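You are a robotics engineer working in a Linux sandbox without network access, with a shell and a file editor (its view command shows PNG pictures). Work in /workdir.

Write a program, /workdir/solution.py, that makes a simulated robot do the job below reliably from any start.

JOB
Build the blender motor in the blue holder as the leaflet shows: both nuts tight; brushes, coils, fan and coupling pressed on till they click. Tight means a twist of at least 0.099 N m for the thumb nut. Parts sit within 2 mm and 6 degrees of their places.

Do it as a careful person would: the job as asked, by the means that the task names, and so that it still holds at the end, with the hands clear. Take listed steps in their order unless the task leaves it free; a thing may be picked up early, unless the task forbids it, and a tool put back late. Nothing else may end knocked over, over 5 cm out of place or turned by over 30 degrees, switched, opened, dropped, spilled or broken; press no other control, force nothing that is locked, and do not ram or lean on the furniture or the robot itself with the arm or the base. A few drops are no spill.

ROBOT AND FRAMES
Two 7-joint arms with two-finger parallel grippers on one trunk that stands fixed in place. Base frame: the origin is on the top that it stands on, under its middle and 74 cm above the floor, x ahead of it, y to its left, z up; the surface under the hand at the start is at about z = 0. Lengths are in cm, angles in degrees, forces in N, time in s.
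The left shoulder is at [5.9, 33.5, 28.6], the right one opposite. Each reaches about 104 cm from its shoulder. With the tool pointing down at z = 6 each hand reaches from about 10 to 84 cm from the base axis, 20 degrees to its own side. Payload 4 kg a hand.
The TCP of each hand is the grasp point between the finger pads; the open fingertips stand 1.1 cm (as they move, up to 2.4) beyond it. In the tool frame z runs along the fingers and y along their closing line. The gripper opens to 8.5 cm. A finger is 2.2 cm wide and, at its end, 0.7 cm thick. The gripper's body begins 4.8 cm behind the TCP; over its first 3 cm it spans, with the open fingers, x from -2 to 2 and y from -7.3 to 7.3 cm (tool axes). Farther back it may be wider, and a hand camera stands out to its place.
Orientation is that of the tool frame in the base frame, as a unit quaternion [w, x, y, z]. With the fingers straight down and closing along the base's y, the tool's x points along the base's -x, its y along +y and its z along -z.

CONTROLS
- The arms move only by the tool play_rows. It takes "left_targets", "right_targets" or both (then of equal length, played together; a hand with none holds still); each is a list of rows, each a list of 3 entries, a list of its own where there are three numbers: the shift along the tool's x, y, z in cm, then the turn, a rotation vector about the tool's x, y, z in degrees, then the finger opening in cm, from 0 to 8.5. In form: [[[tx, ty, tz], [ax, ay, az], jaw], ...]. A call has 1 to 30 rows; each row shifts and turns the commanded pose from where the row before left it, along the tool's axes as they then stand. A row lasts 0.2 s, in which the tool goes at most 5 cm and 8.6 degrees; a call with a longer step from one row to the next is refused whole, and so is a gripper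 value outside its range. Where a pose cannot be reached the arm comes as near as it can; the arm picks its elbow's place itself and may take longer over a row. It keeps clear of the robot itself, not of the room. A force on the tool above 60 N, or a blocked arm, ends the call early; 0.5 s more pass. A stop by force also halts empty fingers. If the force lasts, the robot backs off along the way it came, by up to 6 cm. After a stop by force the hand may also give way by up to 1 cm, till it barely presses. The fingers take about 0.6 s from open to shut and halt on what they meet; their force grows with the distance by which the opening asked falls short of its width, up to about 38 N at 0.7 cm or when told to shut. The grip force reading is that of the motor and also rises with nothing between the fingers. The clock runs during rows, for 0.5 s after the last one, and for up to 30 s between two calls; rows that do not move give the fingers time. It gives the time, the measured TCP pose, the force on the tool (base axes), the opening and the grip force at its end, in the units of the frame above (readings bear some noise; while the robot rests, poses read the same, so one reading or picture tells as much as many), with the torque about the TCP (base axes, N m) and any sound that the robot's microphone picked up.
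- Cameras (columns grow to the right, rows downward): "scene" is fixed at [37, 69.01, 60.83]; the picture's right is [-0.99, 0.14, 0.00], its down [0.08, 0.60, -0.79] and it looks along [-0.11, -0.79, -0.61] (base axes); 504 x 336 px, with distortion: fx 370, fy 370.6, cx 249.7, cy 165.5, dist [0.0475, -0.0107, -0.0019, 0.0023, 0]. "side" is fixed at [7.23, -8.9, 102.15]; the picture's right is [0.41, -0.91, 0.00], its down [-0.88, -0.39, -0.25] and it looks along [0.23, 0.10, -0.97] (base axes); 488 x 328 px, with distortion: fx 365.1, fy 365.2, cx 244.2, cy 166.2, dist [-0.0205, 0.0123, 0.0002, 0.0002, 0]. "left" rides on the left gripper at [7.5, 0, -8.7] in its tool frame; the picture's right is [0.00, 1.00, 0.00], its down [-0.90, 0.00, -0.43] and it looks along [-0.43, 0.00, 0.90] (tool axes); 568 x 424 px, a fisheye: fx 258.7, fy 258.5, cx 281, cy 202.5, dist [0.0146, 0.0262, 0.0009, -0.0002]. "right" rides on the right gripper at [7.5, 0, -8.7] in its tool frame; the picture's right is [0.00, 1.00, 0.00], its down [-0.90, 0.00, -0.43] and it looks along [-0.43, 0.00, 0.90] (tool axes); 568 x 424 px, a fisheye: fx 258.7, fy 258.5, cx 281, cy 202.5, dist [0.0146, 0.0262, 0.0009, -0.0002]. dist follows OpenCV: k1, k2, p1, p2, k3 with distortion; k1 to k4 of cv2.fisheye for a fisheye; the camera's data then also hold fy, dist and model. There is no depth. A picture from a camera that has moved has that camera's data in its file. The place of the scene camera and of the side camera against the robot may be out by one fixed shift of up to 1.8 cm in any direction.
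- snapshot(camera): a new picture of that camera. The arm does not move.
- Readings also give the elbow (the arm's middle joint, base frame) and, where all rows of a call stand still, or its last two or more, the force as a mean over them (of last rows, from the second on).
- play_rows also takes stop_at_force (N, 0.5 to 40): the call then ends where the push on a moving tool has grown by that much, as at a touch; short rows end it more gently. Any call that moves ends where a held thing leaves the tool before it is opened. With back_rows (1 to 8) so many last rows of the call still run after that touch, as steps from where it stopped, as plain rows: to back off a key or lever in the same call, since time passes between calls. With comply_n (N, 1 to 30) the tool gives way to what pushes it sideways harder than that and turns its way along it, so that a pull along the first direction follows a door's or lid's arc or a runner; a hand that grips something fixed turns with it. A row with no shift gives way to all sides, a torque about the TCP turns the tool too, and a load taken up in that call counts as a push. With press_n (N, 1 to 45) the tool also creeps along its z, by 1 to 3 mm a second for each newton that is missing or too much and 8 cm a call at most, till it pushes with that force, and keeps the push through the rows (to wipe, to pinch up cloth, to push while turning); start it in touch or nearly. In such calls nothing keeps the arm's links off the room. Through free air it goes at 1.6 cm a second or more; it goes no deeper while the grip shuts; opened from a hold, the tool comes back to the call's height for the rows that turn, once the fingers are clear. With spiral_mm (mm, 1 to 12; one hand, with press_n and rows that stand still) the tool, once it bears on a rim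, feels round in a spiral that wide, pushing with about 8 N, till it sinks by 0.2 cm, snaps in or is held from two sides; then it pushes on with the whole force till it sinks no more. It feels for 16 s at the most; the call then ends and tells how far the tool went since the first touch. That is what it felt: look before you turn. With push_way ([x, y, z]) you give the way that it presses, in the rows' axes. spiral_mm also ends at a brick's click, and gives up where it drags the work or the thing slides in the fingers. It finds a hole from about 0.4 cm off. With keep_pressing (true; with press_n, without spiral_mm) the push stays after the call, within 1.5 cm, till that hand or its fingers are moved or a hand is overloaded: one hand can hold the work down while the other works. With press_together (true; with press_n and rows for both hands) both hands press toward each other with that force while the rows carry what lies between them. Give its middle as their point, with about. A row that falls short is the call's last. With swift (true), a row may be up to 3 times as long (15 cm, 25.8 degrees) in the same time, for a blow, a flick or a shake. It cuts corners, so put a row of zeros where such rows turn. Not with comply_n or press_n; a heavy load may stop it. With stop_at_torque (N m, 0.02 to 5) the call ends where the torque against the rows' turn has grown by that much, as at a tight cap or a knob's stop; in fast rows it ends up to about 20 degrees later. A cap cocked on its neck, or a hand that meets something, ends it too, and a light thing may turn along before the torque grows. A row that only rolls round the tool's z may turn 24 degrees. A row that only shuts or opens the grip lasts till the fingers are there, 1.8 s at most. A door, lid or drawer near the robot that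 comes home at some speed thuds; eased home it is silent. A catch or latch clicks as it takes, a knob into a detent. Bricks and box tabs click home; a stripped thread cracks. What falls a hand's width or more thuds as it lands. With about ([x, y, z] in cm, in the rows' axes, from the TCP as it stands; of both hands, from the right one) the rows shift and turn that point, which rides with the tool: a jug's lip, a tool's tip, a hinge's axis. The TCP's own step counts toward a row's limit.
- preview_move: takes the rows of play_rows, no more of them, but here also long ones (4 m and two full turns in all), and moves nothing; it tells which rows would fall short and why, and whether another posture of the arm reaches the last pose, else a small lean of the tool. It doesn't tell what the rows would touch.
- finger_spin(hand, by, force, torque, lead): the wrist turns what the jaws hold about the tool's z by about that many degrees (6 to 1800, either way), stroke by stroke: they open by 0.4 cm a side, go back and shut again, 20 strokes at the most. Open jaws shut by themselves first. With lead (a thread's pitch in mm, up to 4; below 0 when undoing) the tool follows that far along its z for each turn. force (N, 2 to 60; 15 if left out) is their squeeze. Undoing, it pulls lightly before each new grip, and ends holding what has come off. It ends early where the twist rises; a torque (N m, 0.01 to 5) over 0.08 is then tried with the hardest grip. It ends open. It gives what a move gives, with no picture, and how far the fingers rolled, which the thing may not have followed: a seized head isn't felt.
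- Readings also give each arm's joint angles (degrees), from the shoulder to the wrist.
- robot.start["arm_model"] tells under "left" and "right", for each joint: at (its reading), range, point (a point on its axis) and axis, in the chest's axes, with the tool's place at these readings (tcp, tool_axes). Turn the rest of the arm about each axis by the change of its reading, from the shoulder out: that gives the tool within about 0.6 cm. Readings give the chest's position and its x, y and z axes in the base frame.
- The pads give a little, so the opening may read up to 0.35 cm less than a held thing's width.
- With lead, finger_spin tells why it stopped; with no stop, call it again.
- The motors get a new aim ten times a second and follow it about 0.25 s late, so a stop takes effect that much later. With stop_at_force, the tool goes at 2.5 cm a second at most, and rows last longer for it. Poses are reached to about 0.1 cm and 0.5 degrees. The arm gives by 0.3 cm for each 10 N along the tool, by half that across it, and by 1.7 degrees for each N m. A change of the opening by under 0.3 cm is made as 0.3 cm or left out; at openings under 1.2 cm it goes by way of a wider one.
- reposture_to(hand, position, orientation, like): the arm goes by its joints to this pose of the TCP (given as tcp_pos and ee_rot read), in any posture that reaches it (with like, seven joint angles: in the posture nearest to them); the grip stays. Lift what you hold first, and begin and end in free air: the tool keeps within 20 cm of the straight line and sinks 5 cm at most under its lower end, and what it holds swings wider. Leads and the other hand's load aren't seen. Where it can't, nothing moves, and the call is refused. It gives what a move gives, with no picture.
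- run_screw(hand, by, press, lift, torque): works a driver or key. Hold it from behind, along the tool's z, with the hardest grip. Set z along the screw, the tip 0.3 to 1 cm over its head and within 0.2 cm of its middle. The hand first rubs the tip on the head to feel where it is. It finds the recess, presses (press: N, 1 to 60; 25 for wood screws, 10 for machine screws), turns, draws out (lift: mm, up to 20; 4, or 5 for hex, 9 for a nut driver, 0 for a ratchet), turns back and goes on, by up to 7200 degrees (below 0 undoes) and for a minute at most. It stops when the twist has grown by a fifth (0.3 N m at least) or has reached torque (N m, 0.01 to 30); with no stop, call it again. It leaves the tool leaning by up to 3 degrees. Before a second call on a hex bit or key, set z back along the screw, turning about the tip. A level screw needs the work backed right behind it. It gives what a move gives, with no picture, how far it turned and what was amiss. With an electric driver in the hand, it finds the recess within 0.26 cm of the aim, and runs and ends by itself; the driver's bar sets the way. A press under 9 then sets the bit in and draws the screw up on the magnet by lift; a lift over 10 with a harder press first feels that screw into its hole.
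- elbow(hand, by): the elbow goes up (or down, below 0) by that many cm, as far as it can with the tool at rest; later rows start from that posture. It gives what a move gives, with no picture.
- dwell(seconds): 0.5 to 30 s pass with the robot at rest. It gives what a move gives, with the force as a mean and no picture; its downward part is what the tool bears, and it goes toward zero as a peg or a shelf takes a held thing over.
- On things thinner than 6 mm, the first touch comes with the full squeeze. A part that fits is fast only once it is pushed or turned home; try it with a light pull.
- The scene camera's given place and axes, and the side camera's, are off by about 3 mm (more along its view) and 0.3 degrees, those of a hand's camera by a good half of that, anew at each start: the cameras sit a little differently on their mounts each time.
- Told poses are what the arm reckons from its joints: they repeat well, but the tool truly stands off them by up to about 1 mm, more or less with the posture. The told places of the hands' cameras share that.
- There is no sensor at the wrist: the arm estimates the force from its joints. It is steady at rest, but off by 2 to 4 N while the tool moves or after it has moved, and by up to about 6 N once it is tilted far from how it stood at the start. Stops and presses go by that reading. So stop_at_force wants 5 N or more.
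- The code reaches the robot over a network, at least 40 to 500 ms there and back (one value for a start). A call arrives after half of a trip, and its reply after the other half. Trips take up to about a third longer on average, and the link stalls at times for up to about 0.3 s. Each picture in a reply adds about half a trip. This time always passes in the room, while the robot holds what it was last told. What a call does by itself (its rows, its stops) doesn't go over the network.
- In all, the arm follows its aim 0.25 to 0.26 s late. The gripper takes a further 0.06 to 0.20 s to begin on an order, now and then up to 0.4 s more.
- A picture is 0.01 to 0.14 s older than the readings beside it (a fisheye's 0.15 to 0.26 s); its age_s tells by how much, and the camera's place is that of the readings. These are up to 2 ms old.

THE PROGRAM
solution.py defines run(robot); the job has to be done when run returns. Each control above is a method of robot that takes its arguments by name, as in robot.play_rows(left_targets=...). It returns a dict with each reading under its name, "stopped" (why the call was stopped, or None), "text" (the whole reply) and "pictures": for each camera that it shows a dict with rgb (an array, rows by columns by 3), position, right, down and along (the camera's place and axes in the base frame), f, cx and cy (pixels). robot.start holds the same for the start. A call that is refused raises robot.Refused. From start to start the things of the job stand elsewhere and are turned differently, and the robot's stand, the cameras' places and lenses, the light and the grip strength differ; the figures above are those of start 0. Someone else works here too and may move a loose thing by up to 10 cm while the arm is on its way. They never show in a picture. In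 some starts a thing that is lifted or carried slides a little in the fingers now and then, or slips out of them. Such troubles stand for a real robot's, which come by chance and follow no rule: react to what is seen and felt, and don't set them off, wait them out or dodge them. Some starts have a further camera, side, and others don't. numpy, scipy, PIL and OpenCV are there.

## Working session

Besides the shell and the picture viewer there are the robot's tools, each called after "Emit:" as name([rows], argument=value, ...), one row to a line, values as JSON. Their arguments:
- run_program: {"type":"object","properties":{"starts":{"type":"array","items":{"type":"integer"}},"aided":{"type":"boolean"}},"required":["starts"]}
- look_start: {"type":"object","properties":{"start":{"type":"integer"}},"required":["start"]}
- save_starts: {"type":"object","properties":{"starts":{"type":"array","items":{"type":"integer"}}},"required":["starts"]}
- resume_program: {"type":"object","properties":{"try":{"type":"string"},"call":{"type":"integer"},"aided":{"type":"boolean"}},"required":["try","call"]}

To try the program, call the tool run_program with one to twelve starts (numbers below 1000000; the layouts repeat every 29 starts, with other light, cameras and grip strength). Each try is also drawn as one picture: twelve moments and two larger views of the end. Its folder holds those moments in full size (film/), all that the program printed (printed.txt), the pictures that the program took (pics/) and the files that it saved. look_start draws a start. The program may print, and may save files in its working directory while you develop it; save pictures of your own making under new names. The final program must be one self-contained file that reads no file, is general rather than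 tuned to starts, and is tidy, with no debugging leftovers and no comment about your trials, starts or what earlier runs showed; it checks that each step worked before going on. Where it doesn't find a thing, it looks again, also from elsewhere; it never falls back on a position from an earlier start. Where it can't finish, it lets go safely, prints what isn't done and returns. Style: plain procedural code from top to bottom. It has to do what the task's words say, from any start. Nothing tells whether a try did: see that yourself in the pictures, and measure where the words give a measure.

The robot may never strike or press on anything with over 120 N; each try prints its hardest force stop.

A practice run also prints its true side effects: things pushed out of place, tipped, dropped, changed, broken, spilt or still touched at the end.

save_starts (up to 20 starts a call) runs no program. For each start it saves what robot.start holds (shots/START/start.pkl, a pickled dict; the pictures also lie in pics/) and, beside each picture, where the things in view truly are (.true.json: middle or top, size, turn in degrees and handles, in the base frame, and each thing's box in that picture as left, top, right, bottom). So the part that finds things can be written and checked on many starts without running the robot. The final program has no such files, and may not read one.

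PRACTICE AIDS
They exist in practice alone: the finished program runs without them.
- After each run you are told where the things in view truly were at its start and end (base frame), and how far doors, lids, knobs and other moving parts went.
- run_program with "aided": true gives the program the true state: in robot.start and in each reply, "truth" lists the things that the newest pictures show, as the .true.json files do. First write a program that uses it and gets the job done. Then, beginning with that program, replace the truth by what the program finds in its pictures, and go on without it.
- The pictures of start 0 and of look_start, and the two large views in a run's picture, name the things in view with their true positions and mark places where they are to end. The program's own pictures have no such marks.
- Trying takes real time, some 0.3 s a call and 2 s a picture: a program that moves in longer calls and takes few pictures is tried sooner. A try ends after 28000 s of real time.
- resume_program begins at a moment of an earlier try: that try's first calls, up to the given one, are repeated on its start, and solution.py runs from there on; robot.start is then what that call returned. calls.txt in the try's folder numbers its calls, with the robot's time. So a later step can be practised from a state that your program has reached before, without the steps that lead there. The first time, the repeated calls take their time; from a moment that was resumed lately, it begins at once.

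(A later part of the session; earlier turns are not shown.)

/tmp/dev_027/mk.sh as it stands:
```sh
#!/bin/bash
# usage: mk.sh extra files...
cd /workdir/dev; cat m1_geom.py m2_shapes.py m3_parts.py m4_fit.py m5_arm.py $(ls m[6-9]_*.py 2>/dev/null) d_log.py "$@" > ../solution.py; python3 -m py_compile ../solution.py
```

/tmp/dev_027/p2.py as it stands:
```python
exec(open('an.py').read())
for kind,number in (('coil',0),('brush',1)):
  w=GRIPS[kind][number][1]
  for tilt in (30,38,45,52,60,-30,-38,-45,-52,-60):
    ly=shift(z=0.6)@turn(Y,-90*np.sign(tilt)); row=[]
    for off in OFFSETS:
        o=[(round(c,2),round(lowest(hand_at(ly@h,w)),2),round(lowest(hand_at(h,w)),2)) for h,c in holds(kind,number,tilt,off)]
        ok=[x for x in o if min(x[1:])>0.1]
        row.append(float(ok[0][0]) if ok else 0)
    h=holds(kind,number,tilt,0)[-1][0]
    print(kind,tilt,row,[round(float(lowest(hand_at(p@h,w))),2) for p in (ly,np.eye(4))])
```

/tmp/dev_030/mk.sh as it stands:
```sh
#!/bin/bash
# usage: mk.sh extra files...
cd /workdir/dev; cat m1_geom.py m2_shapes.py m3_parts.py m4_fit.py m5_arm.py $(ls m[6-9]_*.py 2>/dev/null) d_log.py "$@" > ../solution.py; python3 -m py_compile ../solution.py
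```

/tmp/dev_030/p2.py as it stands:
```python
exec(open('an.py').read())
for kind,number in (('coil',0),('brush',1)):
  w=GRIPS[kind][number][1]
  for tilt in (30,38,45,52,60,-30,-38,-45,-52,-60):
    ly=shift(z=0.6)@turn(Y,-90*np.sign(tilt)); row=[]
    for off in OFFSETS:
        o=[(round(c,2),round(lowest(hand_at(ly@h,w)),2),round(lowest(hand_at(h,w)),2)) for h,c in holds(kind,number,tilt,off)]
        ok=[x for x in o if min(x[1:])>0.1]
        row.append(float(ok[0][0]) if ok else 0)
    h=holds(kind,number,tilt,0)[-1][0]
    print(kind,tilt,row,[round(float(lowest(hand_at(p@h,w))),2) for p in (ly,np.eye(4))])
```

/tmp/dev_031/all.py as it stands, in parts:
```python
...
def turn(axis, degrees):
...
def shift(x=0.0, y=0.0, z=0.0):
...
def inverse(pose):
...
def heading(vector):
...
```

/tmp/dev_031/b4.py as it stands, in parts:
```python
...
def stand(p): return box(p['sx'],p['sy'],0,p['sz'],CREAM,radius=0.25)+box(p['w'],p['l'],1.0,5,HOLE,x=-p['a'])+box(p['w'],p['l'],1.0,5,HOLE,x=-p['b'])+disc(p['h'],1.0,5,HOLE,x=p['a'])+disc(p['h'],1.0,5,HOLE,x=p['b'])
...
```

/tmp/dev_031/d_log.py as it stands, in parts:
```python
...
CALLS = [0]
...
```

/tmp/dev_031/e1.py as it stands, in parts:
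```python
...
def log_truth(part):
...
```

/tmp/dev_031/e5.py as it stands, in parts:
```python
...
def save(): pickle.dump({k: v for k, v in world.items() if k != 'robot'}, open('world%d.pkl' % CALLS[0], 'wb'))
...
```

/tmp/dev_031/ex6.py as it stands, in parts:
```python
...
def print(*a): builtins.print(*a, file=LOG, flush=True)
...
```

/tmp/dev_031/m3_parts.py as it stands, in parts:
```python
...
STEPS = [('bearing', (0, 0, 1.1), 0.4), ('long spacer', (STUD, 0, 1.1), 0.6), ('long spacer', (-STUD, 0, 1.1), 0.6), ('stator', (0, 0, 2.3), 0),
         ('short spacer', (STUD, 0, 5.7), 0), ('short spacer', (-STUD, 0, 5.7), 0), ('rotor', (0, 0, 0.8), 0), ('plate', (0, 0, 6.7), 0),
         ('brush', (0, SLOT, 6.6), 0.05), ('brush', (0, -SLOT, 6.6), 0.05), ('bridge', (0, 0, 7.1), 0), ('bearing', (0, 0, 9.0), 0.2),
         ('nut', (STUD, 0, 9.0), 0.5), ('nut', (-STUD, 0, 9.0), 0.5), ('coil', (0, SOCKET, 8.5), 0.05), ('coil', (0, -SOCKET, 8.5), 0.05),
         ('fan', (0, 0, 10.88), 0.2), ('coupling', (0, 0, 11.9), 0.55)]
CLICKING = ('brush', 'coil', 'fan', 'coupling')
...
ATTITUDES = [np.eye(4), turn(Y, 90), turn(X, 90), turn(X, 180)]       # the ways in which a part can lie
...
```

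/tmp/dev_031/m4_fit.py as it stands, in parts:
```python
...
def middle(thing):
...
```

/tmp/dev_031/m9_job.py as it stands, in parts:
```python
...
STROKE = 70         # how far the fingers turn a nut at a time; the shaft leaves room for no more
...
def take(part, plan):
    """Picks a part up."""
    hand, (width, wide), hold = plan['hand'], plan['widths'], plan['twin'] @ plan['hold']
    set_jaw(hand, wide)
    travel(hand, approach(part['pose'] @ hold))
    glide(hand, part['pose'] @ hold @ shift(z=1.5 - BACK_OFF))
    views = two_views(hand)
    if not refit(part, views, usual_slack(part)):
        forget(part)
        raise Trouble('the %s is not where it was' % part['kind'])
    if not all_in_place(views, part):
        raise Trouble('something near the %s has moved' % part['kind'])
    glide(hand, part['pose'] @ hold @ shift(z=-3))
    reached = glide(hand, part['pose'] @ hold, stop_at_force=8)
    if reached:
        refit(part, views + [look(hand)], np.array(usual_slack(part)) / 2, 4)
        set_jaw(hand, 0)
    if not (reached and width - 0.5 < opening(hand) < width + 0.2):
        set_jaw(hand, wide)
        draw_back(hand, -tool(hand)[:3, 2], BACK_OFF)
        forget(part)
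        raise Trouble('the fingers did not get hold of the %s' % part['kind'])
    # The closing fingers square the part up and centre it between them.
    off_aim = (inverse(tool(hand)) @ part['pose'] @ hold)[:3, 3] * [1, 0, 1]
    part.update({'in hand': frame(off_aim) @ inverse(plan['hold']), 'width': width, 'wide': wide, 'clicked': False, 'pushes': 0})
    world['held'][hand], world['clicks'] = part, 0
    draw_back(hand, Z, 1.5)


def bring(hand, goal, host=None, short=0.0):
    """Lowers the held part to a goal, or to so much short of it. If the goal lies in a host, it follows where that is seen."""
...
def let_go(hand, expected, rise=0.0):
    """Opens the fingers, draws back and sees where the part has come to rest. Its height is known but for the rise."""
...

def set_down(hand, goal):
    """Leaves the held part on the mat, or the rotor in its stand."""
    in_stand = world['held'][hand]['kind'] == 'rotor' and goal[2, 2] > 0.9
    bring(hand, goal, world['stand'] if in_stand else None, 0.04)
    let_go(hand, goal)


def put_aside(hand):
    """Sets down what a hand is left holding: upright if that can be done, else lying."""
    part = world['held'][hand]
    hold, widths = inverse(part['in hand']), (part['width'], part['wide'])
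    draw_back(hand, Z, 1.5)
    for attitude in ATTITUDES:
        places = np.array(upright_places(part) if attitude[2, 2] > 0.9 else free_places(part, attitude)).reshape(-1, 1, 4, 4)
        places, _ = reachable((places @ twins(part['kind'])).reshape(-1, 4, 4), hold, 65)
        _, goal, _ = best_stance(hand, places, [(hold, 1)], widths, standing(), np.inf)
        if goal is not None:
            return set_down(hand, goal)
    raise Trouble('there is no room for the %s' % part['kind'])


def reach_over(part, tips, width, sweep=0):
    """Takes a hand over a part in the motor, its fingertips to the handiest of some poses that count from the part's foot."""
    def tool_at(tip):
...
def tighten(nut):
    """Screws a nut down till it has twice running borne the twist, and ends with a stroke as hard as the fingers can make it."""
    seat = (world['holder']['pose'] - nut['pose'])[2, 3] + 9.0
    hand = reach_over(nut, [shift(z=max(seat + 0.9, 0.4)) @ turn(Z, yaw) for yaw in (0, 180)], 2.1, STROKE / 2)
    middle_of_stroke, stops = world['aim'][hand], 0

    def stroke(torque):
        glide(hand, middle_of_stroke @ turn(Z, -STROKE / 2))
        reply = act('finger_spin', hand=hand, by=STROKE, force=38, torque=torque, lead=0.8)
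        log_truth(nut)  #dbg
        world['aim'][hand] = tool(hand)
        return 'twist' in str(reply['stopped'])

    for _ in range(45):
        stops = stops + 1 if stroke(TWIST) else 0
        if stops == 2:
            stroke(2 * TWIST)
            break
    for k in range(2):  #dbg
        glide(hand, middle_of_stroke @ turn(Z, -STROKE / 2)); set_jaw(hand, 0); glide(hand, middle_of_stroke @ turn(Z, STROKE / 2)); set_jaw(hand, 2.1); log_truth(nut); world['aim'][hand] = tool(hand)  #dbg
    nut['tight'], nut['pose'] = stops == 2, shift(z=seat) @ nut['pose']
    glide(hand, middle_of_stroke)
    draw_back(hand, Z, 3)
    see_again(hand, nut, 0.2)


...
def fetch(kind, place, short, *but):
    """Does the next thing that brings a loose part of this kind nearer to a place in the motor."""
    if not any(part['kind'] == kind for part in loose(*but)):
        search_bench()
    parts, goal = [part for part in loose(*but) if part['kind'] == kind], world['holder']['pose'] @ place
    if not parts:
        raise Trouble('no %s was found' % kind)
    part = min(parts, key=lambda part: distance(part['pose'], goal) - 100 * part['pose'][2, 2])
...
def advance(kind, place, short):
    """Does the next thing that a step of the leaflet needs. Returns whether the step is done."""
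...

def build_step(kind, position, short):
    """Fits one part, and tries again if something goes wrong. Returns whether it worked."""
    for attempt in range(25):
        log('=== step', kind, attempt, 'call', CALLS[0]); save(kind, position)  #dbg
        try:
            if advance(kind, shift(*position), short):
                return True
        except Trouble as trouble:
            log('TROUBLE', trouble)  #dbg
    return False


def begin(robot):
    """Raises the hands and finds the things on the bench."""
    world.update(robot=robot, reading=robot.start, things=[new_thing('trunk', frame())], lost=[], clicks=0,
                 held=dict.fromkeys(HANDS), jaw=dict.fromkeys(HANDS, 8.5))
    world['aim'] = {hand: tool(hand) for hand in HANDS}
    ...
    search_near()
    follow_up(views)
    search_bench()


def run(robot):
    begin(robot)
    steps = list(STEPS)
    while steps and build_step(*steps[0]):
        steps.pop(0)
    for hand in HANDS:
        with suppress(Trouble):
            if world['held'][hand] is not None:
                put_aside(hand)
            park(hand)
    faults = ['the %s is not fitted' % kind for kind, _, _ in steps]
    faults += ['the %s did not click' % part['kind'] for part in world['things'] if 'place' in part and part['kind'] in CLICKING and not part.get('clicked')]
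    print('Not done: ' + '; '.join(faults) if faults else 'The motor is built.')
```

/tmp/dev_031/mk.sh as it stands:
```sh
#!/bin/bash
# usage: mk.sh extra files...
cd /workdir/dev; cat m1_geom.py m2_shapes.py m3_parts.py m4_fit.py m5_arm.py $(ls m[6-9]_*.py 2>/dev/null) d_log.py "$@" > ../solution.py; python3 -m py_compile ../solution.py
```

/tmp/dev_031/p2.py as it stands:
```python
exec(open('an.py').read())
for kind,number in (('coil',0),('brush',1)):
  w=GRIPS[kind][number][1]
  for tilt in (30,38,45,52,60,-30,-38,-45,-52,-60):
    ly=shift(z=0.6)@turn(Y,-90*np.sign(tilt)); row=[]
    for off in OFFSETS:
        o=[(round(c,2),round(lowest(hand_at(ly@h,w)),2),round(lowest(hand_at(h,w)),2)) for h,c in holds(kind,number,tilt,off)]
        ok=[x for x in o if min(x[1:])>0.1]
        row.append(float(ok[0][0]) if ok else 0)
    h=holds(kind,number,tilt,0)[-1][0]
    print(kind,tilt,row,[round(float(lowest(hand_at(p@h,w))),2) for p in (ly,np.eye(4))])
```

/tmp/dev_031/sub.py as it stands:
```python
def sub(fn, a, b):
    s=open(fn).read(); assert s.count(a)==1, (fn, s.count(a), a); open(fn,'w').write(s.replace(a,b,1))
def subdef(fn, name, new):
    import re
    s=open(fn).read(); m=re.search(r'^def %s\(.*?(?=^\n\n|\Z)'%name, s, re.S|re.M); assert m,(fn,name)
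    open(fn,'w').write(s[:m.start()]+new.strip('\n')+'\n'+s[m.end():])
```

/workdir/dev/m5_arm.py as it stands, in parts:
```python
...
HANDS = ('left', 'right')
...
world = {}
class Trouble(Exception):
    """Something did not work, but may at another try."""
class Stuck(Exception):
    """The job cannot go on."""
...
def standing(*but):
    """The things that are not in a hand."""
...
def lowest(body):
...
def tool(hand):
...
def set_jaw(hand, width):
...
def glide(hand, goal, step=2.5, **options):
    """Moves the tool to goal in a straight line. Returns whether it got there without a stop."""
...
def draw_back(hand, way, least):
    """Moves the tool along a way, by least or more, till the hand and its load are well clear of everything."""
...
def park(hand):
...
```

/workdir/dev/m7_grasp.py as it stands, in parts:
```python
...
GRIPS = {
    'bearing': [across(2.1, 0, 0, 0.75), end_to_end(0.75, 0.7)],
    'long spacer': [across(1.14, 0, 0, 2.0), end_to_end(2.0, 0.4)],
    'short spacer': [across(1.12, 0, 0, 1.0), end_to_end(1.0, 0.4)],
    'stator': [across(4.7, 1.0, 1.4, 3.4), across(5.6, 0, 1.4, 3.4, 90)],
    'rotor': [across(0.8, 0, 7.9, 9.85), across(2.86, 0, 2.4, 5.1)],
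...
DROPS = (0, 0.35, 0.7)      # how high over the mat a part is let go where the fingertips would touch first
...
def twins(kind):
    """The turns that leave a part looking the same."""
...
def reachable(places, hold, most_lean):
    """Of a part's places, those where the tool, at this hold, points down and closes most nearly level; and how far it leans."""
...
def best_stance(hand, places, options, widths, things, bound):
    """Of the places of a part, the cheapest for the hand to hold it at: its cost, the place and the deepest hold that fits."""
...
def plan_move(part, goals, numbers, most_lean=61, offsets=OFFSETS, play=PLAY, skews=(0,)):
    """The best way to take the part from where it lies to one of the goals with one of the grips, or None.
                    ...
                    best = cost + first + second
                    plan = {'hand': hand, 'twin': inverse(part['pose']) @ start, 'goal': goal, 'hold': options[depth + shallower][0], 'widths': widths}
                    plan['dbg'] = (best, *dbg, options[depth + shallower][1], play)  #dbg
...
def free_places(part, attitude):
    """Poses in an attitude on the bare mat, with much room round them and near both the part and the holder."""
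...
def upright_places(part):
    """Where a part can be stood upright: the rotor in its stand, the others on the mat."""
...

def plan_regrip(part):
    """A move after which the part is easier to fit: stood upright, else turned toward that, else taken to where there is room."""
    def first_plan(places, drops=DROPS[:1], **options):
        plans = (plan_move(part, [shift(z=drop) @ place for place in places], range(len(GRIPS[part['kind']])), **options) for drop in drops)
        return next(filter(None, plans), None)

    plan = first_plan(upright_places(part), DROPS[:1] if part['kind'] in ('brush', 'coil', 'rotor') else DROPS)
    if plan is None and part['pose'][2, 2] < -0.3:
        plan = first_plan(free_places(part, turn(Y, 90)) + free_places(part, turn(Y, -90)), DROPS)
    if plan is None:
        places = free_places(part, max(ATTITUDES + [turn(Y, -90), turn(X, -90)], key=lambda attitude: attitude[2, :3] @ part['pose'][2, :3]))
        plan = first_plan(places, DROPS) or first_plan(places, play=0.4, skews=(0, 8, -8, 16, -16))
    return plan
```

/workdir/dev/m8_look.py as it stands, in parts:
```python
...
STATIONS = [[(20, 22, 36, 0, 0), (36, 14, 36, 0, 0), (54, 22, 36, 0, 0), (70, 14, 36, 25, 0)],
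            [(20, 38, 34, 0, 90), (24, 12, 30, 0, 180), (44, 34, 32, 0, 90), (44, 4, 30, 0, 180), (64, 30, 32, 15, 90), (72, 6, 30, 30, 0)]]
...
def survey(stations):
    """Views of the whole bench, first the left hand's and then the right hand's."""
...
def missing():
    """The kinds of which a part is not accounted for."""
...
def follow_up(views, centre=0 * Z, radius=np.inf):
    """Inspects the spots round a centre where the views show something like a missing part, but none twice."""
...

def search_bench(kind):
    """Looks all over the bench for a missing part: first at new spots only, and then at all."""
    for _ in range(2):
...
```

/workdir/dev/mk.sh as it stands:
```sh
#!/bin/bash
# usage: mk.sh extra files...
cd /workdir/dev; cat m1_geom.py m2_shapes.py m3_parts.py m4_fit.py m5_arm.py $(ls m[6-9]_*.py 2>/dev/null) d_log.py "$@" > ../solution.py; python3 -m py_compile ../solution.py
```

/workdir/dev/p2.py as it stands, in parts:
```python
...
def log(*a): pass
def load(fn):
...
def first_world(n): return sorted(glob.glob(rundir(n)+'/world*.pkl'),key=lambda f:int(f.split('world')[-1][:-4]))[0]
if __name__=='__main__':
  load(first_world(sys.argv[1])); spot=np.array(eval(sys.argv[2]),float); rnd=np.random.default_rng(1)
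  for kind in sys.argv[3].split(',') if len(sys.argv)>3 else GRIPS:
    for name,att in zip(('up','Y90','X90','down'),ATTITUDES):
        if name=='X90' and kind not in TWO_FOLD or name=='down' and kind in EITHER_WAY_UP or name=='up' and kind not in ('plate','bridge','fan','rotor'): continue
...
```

```bash
cd /workdir/dev; cat > p3.py <<'EOF'
exec(open('p2.py').read().replace('__main__','x'))
for n in sys.argv[1:]:
    load(first_world(n)); print(n,[(t['kind'],middle(t)[:2].round(0).tolist(),round(heading(t['pose'][:3,0]))) for t in world['things'] if t['kind'] not in GRIPS or t['kind'] in('brush','coil')])
EOF
python3 p3.py 031_start121 031_start128 031_start119; python3 p2.py 031_start121 "(52,25)" > /tmp/a.txt & python3 p2.py 031_start128 "(55,28)" > /tmp/b.txt; wait; cat /tmp/a.txt; echo; cat /tmp/b.txt
```

```text
031_start121 [('trunk', [0.0, 0.0], 0), ('leaflet', [49.0, -31.0], -175), ('backdrop', [49.0, -86.0], -180), ('blue tray', [23.0, 4.0], 174), ('white tray', [78.0, 5.0], -165), ('stand', [50.0, -10.0], -168), ('holder', [50.0, 5.0], 0), ('coil', [22.0, -17.0], 73), ('brush', [70.0, 1.0], 68), ('coil', [20.0, -1.0], 100), ('brush', [67.0, 9.0], -74)]
031_start128 [('trunk', [0.0, 0.0], 0), ('leaflet', [57.0, -12.0], -89), ('backdrop', [112.0, -12.0], -90), ('blue tray', [24.0, -39.0], -90), ('white tray', [25.0, 18.0], -88), ('stand', [36.0, -9.0], 82), ('holder', [25.0, -10.0], -90), ('brush', [39.0, 24.0], -176), ('coil', [31.0, -30.0], 83), ('brush', [13.0, 26.0], -14), ('coil', [22.0, -33.0], -92)]
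031_start119 [('trunk', [0.0, 0.0], 0), ('leaflet', [53.0, 25.0], 10), ('backdrop', [54.0, 81.0], 0), ('blue tray', [70.0, -7.0], -2), ('white tray', [23.0, -16.0], 12), ('stand', [46.0, 3.0], 177), ('holder', [45.0, -10.0], 180), ('brush', [54.0, -5.0], -73), ('brush', [49.0, -23.0], 131), ('coil', [37.0, 9.0], 62), ('coil', [91.0, -8.0], 126)]
bearing Y90: l 13 g0 t60 o0.8 c0.54 p0.9 drop 0.00 up 1.0 >  0s
long spacer Y90: r 13 g0 t60 o0.0 c0.40 p0.9 drop 0.00 up 1.0 >  1s
short spacer Y90: l 14 g0 t-30 o0.5 c0.44 p0.9 drop 0.35 up 1.0 >  0s
stator Y90: r 9 g0 t60 o0.0 c0.85 p0.9 drop 0.00 up 1.0 >  2s
stator X90: r 9 g1 t-52 o0.0 c1.00 p0.9 drop 0.00 up 1.0 >  1s
rotor up: l 0 g0 t0 o0.0 c0.97 p0.9 drop 0.00 up 1.0 >  29s
rotor Y90: l 1 g0 t-90 o0.0 c0.91 p0.9 drop 0.00 up 0.0 > l 1 g0 t-90 o0.0 c0.91 p0.9 drop 0.00 up 0.0 > l 1 g0 t-90 o0.0 c0.91 p0.9 drop 0.00 up 0.0 > l 1 g0 t-90 o0.0 c0.91 p0.9 drop 0.00 up 0.0 >  40s
rotor down: l 9 g1 t150 o0.2 c0.96 p0.9 drop 0.00 up 0.0 > l 1 g0 t90 o0.0 c0.91 p0.9 drop 0.00 up 0.0 > l 1 g0 t90 o0.0 c0.91 p0.9 drop 0.00 up 0.0 > l 1 g0 t90 o0.0 c0.91 p0.9 drop 0.00 up 0.0 >  32s
plate up: l 5 g0 t0 o0.0 c0.40 p0.9 drop 0.00 up 1.0 >  0s
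plate Y90: r 15 g0 t-30 o-0.8 c0.27 p0.9 drop 0.00 up 1.0 >  0s
plate X90: r 16 g1 t-30 o-0.8 c0.27 p0.9 drop 0.00 up 1.0 >  0s
brush Y90: r 13 g1 t-38 o0.5 c0.56 p0.9 drop 0.00 up 1.0 >  0s
brush X90: l 12 g0 t60 o0.2 c0.58 p0.9 drop 0.00 up 1.0 >  0s
brush down: l 15 g1 t150 o0.0 c0.27 p0.9 drop 0.35 up 0.0 > l 13 g1 t-38 o0.5 c0.56 p0.9 drop 0.00 up 1.0 >  1s
bridge up: l 0 g0 t0 o0.0 c1.00 p0.9 drop 0.00 up 1.0 >  1s
bridge Y90: r 8 g0 t38 o0.0 c1.00 p0.9 drop 0.00 up 1.0 >  0s
bridge X90: l 9 g1 t60 o0.2 c0.99 p0.9 drop 0.00 up 1.0 >  0s
bridge down: l 12 g0 t150 o-0.2 c0.58 p0.9 drop 0.00 up 0.0 > l 8 g0 t-45 o0.0 c1.00 p0.9 drop 0.00 up 1.0 >  1s
nut Y90: l 12 g0 t-30 o0.5 c0.49 p0.9 drop 0.00 up 1.0 >  0s
nut down: l 13 g0 t-128 o0.5 c0.46 p0.9 drop 0.35 up 0.0 > r 14 g0 t60 o0.2 c0.35 p0.9 drop 0.00 up 1.0 >  1s
coil Y90: l 12 g0 t60 o-0.2 c0.53 p0.9 drop 0.00 up 1.0 >  0s
coil down: l 13 g0 t150 o0.5 c0.39 p0.9 drop 0.00 up 0.0 > l 12 g0 t60 o-0.2 c0.53 p0.9 drop 0.00 up 1.0 >  1s
fan up: l 2 g0 t0 o0.0 c0.74 p0.9 drop 0.00 up 1.0 >  0s
fan Y90: l 11 g0 t60 o0.8 c0.72 p0.9 drop 0.00 up 1.0 >  0s
fan down: l 11 g0 t150 o-0.8 c0.71 p0.9 drop 0.00 up 0.0 > l 11 g0 t60 o0.8 c0.72 p0.9 drop 0.00 up 1.0 >  1s
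coupling Y90: l 13 g0 t60 o0.8 c0.48 p0.9 drop 0.00 up 1.0 >  0s
coupling down: l 8 g0 t-120 o0.0 c1.00 p0.9 drop 0.00 up 0.0 > r 13 g0 t60 o0.8 c0.48 p0.9 drop 0.00 up 1.0 >  1s

bearing Y90: r 13 g0 t60 o0.8 c0.54 p0.9 drop 0.00 up 1.0 >  0s
long spacer Y90: l 14 g0 t60 o0.0 c0.40 p0.9 drop 0.00 up 1.0 >  1s
short spacer Y90: l 14 g0 t-30 o0.5 c0.44 p0.9 drop 0.35 up 1.0 >  0s
stator Y90: l 10 g0 t60 o0.0 c0.85 p0.9 drop 0.00 up 1.0 >  2s
stator X90: r 9 g1 t-52 o0.0 c1.00 p0.9 drop 0.00 up 1.0 >  1s
rotor up: l 0 g0 t0 o0.0 c0.97 p0.9 drop 0.00 up 1.0 >  32s
rotor Y90: l 1 g0 t-90 o0.0 c0.91 p0.9 drop 0.00 up 0.0 > l 1 g0 t-90 o0.0 c0.91 p0.9 drop 0.00 up 0.0 > l 1 g0 t-90 o0.0 c0.91 p0.9 drop 0.00 up 0.0 > l 1 g0 t-90 o0.0 c0.91 p0.9 drop 0.00 up 0.0 >  19s
rotor down: l 10 g1 t150 o0.2 c0.96 p0.9 drop 0.00 up 0.0 > l 1 g0 t90 o0.0 c0.91 p0.9 drop 0.00 up 0.0 > l 1 g0 t90 o0.0 c0.91 p0.9 drop 0.00 up 0.0 > l 1 g0 t90 o0.0 c0.91 p0.9 drop 0.00 up 0.0 >  22s
plate up: l 5 g0 t0 o0.0 c0.40 p0.9 drop 0.00 up 1.0 >  0s
plate Y90: r 15 g0 t-30 o-0.8 c0.27 p0.9 drop 0.00 up 1.0 >  0s
plate X90: r 16 g1 t-30 o-0.8 c0.27 p0.9 drop 0.00 up 1.0 >  0s
brush Y90: r 13 g1 t-38 o0.5 c0.56 p0.9 drop 0.00 up 1.0 >  0s
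brush X90: l 2 g0 t90 o0.0 c0.80 p0.9 drop 0.00 up 0.0 > l 11 g0 t-38 o0.2 c0.59 p0.9 drop 0.00 up 1.0 >  1s
brush down: l 15 g1 t142 o-0.2 c0.28 p0.9 drop 0.35 up 0.0 > l 13 g1 t-38 o0.5 c0.56 p0.9 drop 0.00 up 1.0 >  1s
bridge up: l 0 g0 t0 o0.0 c1.00 p0.9 drop 0.00 up 1.0 >  1s
bridge Y90: l 10 g0 t60 o0.0 c1.00 p0.9 drop 0.00 up 1.0 >  0s
bridge X90: l 1 g1 t90 o0.0 c1.00 p0.9 drop 0.00 up 0.0 > l 9 g1 t-38 o-0.2 c1.00 p0.9 drop 0.00 up 1.0 >  1s
bridge down: l 13 g0 t150 o-0.2 c0.58 p0.9 drop 0.00 up 0.0 > l 8 g0 t45 o0.0 c1.00 p0.9 drop 0.00 up 1.0 >  1s
nut Y90: l 13 g0 t-30 o0.5 c0.49 p0.9 drop 0.00 up 1.0 >  0s
nut down: l 13 g0 t-128 o0.5 c0.46 p0.9 drop 0.35 up 0.0 > r 14 g0 t60 o0.2 c0.35 p0.9 drop 0.00 up 1.0 >  1s
coil Y90: l 0 g0 t-90 o0.0 c1.00 p0.9 drop 0.00 up 0.0 > r 13 g0 t52 o-0.2 c0.50 p0.9 drop 0.00 up 1.0 >  1s
coil down: l 13 g0 t150 o0.5 c0.39 p0.9 drop 0.00 up 0.0 > l 12 g0 t60 o-0.2 c0.53 p0.9 drop 0.00 up 1.0 >  1s
fan up: l 2 g0 t0 o0.0 c0.74 p0.9 drop 0.00 up 1.0 >  0s
fan Y90: l 1 g0 t-90 o0.0 c1.00 p0.9 drop 0.00 up 0.0 > r 11 g0 t-30 o-0.8 c0.71 p0.9 drop 0.00 up 1.0 >  1s
fan down: l 11 g0 t-120 o0.8 c0.72 p0.9 drop 0.00 up 0.0 > r 11 g0 t60 o0.8 c0.72 p0.9 drop 0.00 up 1.0 >  1s
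coupling Y90: l 10 g0 t60 o-0.2 c0.74 p0.9 drop 0.70 up 1.0 >  0s
coupling down: l 8 g0 t-120 o0.0 c1.00 p0.9 drop 0.00 up 0.0 > r 13 g0 t60 o0.8 c0.48 p0.9 drop 0.00 up 1.0 >  1s
```

```bash
cd /workdir/dev; cat > /tmp/ed.py <<'EOF'
from sub import *
subdef('m7_grasp.py','plan_regrip','''
def plan_regrip(part):
    """A move after which the part is easier to fit: stood upright, else turned toward that, else taken to where there is room."""
    def best_plan(places, drops=DROPS, **options):
        plans = [(plan_move(part, [shift(z=drop) @ place for place in places], range(len(GRIPS[part['kind']])), **options), drop) for drop in drops]
        return min([(plan['cost'] + 4 * drop, drop, plan) for plan, drop in plans if plan], default=[None])[-1]

    plan = best_plan(upright_places(part), DROPS[:1] if part['kind'] in ('brush', 'coil', 'rotor', 'nut', 'long spacer') else DROPS)
    if plan is None and part['pose'][2, 2] < -0.3:
        plan = best_plan(free_places(part, turn(Y, 90)) + free_places(part, turn(Y, -90)))
    if plan is None:
        places = free_places(part, max(ATTITUDES + [turn(Y, -90), turn(X, -90)], key=lambda attitude: attitude[2, :3] @ part['pose'][2, :3]))
        plan = best_plan(places) or best_plan(places, DROPS[1:2], play=0.4, skews=(0, 8, -8, 16, -16))
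    return plan
''')
sub('m7_grasp.py',"""plan = {'hand': hand, 'twin': inverse(part['pose']) @ start, 'goal': goal, 'hold': options[depth + shallower][0], 'widths': widths}""",
"""plan = {'cost': best, 'hand': hand, 'twin': inverse(part['pose']) @ start, 'goal': goal,
                            'hold': options[depth + shallower][0], 'widths': widths}""")
sub('m9_job.py',"""    reached = glide(hand, part['pose'] @ hold, stop_at_force=8)
""","""    reached = any(glide(hand, part['pose'] @ hold, stop_at_force=7) for _ in range(2))      # the force reading may stop it once in free air
""")
subdef('m9_job.py','set_down','''
def set_down(hand, goal):
    """Leaves the held part on the mat, or the rotor in its stand."""
    part = world['held'][hand]
    in_stand = part['kind'] == 'rotor' and goal[2, 2] > 0.9
    bring(hand, goal, world['stand'] if in_stand else None, 0.04)
    let_go(hand, goal if in_stand else shift(z=-lowest({**part, 'pose': goal})) @ goal)
''')
subdef('m9_job.py','put_aside','''
def put_aside(hand):
    """Sets down what a hand is left holding: upright if that can be done, else lying, else on what is right under it."""
    part = world['held'][hand]
    hold, widths = inverse(part['in hand']), (part['width'], part['wide'])
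    draw_back(hand, Z, 1.5)
    for attitude in ATTITUDES:
        places = np.array(upright_places(part) if attitude[2, 2] > 0.9 else free_places(part, attitude)).reshape(-1, 1, 4, 4)
        places, _ = reachable((places @ twins(part['kind'])).reshape(-1, 4, 4), hold, 65)
        for drop in DROPS + (1.1,):
            _, goal, _ = best_stance(hand, shift(z=drop) @ places, [(hold, 1)], widths, standing(), np.inf)
            if goal is not None:
                return set_down(hand, goal)
    glide(hand, shift(z=-lowest(part)) @ world['aim'][hand], 1.0, stop_at_force=5)
    let_go(hand, part['pose'])
''')
sub('m9_job.py',"""    for k in range(2):  #dbg
        glide(hand, middle_of_stroke @ turn(Z, -STROKE / 2)); set_jaw(hand, 0); glide(hand, middle_of_stroke @ turn(Z, STROKE / 2)); set_jaw(hand, 2.1); log_truth(nut); world['aim'][hand] = tool(hand)  #dbg
""","")
sub('m9_job.py',"""        search_bench()
    parts, goal""","""        search_bench(kind)
    parts, goal""")
sub('m9_job.py',"raise Trouble('no %s was found' % kind)","raise Stuck('no %s was found' % kind)")
subdef('m9_job.py','build_step','''
def build_step(kind, position, short):
    """Fits one part, and tries again if something goes wrong."""
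    troubles = Counter()
    for attempt in range(25):
        log('=== step', kind, attempt, 'call', CALLS[0]); save(kind, position)  #dbg
        try:
            if advance(kind, shift(*position), short):
                return
        except (Trouble, world['robot'].Refused) as trouble:
            log('TROUBLE', trouble)  #dbg
            troubles[str(trouble)] += 1
            if troubles[str(trouble)] == 6:
                raise Stuck(trouble)
    raise Stuck('the %s did not stay in its place' % kind)
''')
sub('m9_job.py',"lost=[], clicks=0,","lost=[], inspected=[], clicks=0,")
sub('m9_job.py',"""    follow_up(views)
    search_bench()
""","""    follow_up(views)
    if missing():
        follow_up(survey(STATIONS[1]))
""")
subdef('m9_job.py','run','''
def run(robot):
    steps, faults = list(STEPS), []
    try:
        begin(robot)
        while steps:
            build_step(*steps[0])
            steps.pop(0)
    except Stuck as reason:
        faults = [str(reason)] + ['the %s is not fitted' % kind for kind, _, _ in steps]
    for hand in HANDS:
        with suppress(Trouble):
            if world['held'][hand] is not None:
                put_aside(hand)
        with suppress(Trouble):
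            park(hand)
    faults += ['the %s did not click' % part['kind'] for part in world['things'] if 'place' in part and part['kind'] in CLICKING and not part.get('clicked')]
    print('Not done: ' + '; '.join(faults) if faults else 'The motor is built.')
''')
sub('p2.py',"    for name,att in zip(","    if kind=='rotor': world['things']=[t for t in world['things'] if t['kind']!='rotor']\n    for name,att in zip(")
EOF
PYTHONPATH=. python3 /tmp/ed.py; python3 p2.py 031_start121 "(52,25)" > /tmp/a.txt & python3 p2.py 031_start119 "(30,12)" > /tmp/b.txt; wait; cat /tmp/a.txt; echo; cat /tmp/b.txt
```

```text
bearing Y90: l 9 g0 t60 o0.5 c0.88 p0.9 drop 0.35 up 1.0 >  1s
long spacer Y90: r 13 g0 t60 o0.0 c0.40 p0.9 drop 0.00 up 1.0 >  1s
short spacer Y90: l 12 g0 t60 o-0.2 c0.51 p0.9 drop 0.70 up 1.0 >  0s
stator Y90: r 9 g0 t60 o0.0 c0.85 p0.9 drop 0.00 up 1.0 >  2s
stator X90: r 9 g1 t-52 o0.0 c1.00 p0.9 drop 0.00 up 1.0 >  2s
rotor up: l 0 g0 t0 o0.0 c0.97 p0.9 drop 0.70 up 1.0 >  4s
rotor Y90: r 8 g0 t-52 o0.0 c0.98 p0.9 drop 0.70 up 1.0 >  0s
rotor down: l 9 g1 t150 o0.2 c0.96 p0.9 drop 0.00 up 0.0 > r 8 g0 t-52 o0.0 c0.98 p0.9 drop 0.70 up 1.0 >  4s
plate up: l 5 g0 t0 o0.0 c0.40 p0.9 drop 0.00 up 1.0 >  1s
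plate Y90: r 9 g0 t-45 o-0.8 c0.96 p0.9 drop 0.35 up 1.0 >  0s
plate X90: r 10 g1 t-45 o-0.8 c0.96 p0.9 drop 0.35 up 1.0 >  0s
brush Y90: r 13 g1 t-38 o0.5 c0.56 p0.9 drop 0.00 up 1.0 >  0s
brush X90: l 12 g0 t60 o0.2 c0.58 p0.9 drop 0.00 up 1.0 >  0s
brush down: l 13 g1 t-120 o0.8 c0.60 p0.9 drop 0.70 up 0.0 > r 14 g1 t-38 o0.5 c0.56 p0.9 drop 0.00 up 1.0 >  1s
bridge up: l 0 g0 t0 o0.0 c1.00 p0.9 drop 0.00 up 1.0 >  1s
bridge Y90: r 8 g0 t38 o0.0 c1.00 p0.9 drop 0.00 up 1.0 >  1s
bridge X90: l 9 g1 t60 o0.2 c0.99 p0.9 drop 0.00 up 1.0 >  0s
bridge down: l 12 g0 t150 o-0.2 c0.58 p0.9 drop 0.00 up 0.0 > l 8 g0 t-45 o0.0 c1.00 p0.9 drop 0.00 up 1.0 >  2s
nut Y90: l 12 g0 t-30 o0.5 c0.49 p0.9 drop 0.00 up 1.0 >  0s
nut down: l 11 g0 t-120 o0.8 c0.70 p0.9 drop 0.70 up 0.0 > r 13 g0 t-30 o0.5 c0.49 p0.9 drop 0.00 up 1.0 >  1s
coil Y90: l 12 g0 t60 o-0.2 c0.53 p0.9 drop 0.00 up 1.0 >  0s
coil down: l 10 g0 t-120 o0.5 c0.80 p0.9 drop 0.70 up 0.0 > r 12 g0 t60 o-0.2 c0.53 p0.9 drop 0.00 up 1.0 >  2s
fan up: l 2 g0 t0 o0.0 c0.74 p0.9 drop 0.00 up 1.0 >  1s
fan Y90: l 9 g0 t60 o0.5 c0.98 p0.9 drop 0.35 up 1.0 >  0s
fan down: l 11 g0 t150 o-0.8 c0.71 p0.9 drop 0.00 up 0.0 > l 9 g0 t60 o0.5 c0.98 p0.9 drop 0.35 up 1.0 >  3s
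coupling Y90: l 8 g0 t60 o0.0 c1.00 p0.9 drop 0.70 up 1.0 >  1s
coupling down: l 8 g0 t-120 o0.0 c1.00 p0.9 drop 0.00 up 0.0 > r 8 g0 t60 o0.0 c1.00 p0.9 drop 0.70 up 1.0 >  2s

bearing Y90: r 10 g0 t60 o0.5 c0.88 p0.9 drop 0.35 up 1.0 >  1s
long spacer Y90: r 13 g0 t60 o0.0 c0.40 p0.9 drop 0.00 up 1.0 >  1s
short spacer Y90: l 13 g0 t60 o-0.2 c0.51 p0.9 drop 0.70 up 1.0 >  0s
stator Y90: r 11 g0 t-52 o0.0 c0.67 p0.9 drop 0.00 up 1.0 >  9s
stator X90: r 10 g1 t52 o0.0 c1.00 p0.9 drop 0.00 up 1.0 >  2s
rotor up: r 0 g0 t0 o0.0 c0.97 p0.9 drop 0.70 up 1.0 >  4s
rotor Y90: l 10 g1 t52 o0.0 c0.82 p0.9 drop 0.70 up 1.0 >  1s
rotor down: r 10 g1 t150 o0.2 c0.96 p0.9 drop 0.00 up 0.0 > r 8 g0 t-52 o0.0 c0.98 p0.9 drop 0.70 up 1.0 >  5s
plate up: r 5 g0 t0 o0.0 c0.40 p0.9 drop 0.00 up 1.0 >  1s
plate Y90: r 10 g0 t45 o0.8 c0.96 p0.9 drop 0.35 up 1.0 >  1s
plate X90: r 10 g1 t45 o0.8 c0.96 p0.9 drop 0.35 up 1.0 >  1s
brush Y90: r 14 g1 t60 o0.0 c0.43 p0.9 drop 0.00 up 1.0 >  0s
brush X90: r 2 g0 t90 o0.0 c0.80 p0.9 drop 0.00 up 0.0 > r 12 g0 t60 o0.2 c0.58 p0.9 drop 0.00 up 1.0 >  1s
brush down: l 15 g1 t142 o-0.2 c0.28 p0.9 drop 0.35 up 0.0 > r 13 g1 t-38 o0.5 c0.56 p0.9 drop 0.00 up 1.0 >  1s
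bridge up: r 0 g0 t0 o0.0 c1.00 p0.9 drop 0.00 up 1.0 >  1s
bridge Y90: r 8 g0 t52 o0.0 c1.00 p0.9 drop 0.00 up 1.0 >  1s
bridge X90: r 9 g1 t-38 o-0.2 c1.00 p0.9 drop 0.00 up 1.0 >  2s
bridge down: r 12 g0 t-142 o0.5 c0.62 p0.9 drop 0.00 up 0.0 > l 9 g0 t60 o0.0 c1.00 p0.9 drop 0.00 up 1.0 >  2s
nut Y90: r 1 g0 t-90 o0.0 c1.00 p0.9 drop 0.00 up 0.0 > l 13 g0 t-30 o0.5 c0.49 p0.9 drop 0.00 up 1.0 >  1s
nut down: r 13 g0 t-128 o0.5 c0.46 p0.9 drop 0.35 up 0.0 > l 14 g0 t60 o0.2 c0.35 p0.9 drop 0.00 up 1.0 >  1s
coil Y90: l 12 g0 t60 o-0.2 c0.53 p0.9 drop 0.00 up 1.0 >  0s
coil down: r 10 g0 t-120 o0.5 c0.80 p0.9 drop 0.70 up 0.0 > l 13 g0 t60 o-0.2 c0.53 p0.9 drop 0.00 up 1.0 >  2s
fan up: r 2 g0 t0 o0.0 c0.74 p0.9 drop 0.00 up 1.0 >  1s
fan Y90: r 0 g0 t-90 o0.0 c1.00 p0.9 drop 0.00 up 0.0 > l 9 g0 t-38 o-0.5 c0.99 p0.9 drop 0.35 up 1.0 >  2s
fan down: r 11 g0 t150 o-0.8 c0.71 p0.9 drop 0.00 up 0.0 > r 8 g0 t-38 o-0.5 c0.99 p0.9 drop 0.35 up 1.0 >  4s
coupling Y90: l 8 g0 t60 o0.0 c1.00 p0.9 drop 0.70 up 1.0 >  1s
coupling down: l 8 g0 t-120 o0.0 c1.00 p0.9 drop 0.00 up 0.0 > l 8 g0 t60 o0.0 c1.00 p0.9 drop 0.70 up 1.0 >  3s
```

```bash
cd /workdir/dev; sed -i "s/plan\['cost'\] + 4 \* drop/plan['cost'] + 5 * drop/" m7_grasp.py; n=$(grep -n "slipped out" ../runs/031_start128/log.txt | head -1 | cut -d: -f1); sed -n "$((n-12)),${n}p" ../runs/031_start128/log.txt | sed 's/  */ /g' | cut -c1-150; for s in 116 121 127 128 119; do echo == $s; python3 - <<EOF
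import re
L=open('/workdir/runs/031_start$s/log.txt').read().split('=== step')
out=[]
for seg in L[1:]:
    zs=[float(m.group(1).split()[2]) for m in re.finditer(r'repo . 0 +\[([^\]]*)\] F \[[^\]]*\] w [\d.]+ ([\d.]+)',seg) if float(m.group(2))>15]
    if zs: out.append('%s %.0f'%(seg.split()[0][:5],max(zs)))
print(', '.join(out[:30]))
EOF
done
```

```text
fit short spacer [64] [ 17.34 -45.25 0.4 ] moved [ 0.02 -0.22 0. ] [ 0. 0. -0.] q 0.688
 present? coupling [ 29.54 -45.33 1.31] 1 0.853
 . 338 t558 play l 2 [ 17.74 -43.75 5.96] F [-2. -0. -1.] w 1.95 0.1 
 . 339 t560 play l 3 {'stop_at_force': 8} [ 17.6 -44.33 3.06] F [0. 1. 0.] w 1.95 0.1 
 . view 65 left
fit short spacer [64, 65] [ 17.33 -45.24 0.4 ] moved [-0.01 0. 0. ] [ 0. 0. -0.07] q 0.682
 . 341 t561 play l 2 [ 17.61 -44.33 3.06] F [1. 1. 1.] w 1.2 38.0 
 . 342 t562 play l 2 [ 17.56 -44.36 4.53] F [ 0. -1. 2.] w 1.2 38.3 
 . 343 t566 play l 11 [ 29.04 -27.99 36.03] F [-0. -0. 1.] w 1.2 37.3 
 . 344 t568 repo l 0 [ 30.5 -17.39 37.06] F [ 0. 1. -0.] w 1.2 37.8 [ 40 34 -34 55 5 87 42] 
 . 345 t570 repo l 0 [ 27.83 -11.09 36.9 ] F [0. 0. 2.] w 0.0 30.2 [ 26 27 -49 71 8 81 44] stopped (left hand): the held thing left the tool; the comm
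forget short spacer [ 27.31 -12. 34.79]
TROUBLE the short spacer slipped out
== 116
beari 17, long 17, long 17, stato 17, short 17, short 17, rotor 24, plate 20, brush 14, brush 20, brush 9, brush 20, bridg 21, beari 18, nut 21, nut 21, coil 20, coil 9, coil 9, coil 20, coil 9, coil 28, fan 18, coupl 18
== 121
beari 17, long 17, long 17, stato 17, short 17, short 16, rotor 24, plate 21, brush 9, brush 14, brush 20, brush 9, brush 9, brush 20, brush 20, bridg 21, beari 20, nut 20, nut 20, coil 9, coil 17, coil 9, coil 17, fan 18, coupl 18
== 127
beari 17, long 17, long 18, stato 17, short 17, short 17, rotor 24, plate 20, brush 28, brush 20, brush 20, brush 20, bridg 20, beari 18, nut 21, nut 20, coil 9, coil 14, coil 17, coil 9, coil 9, coil 20, fan 20, coupl 18
== 128
beari 29, beari 17, long 17, long 17, stato 17, short 17, short 37, short 14, short 9, short 9, short 9, short 9, short 9, short 9, short 9, short 9, short 9, short 9, short 9, short 9, short 9, short 9, short 9, short 9, short 9, short 9, short 9, short 9, short 9, short 9
== 119
beari 17, long 17, long 17, stato 17, short 17, short 17, rotor 24, plate 20
```

```bash
cd /workdir/dev; ./mk.sh; python3 -m pyflakes ../solution.py 2>/dev/null | head
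```

```text
(no output)
```

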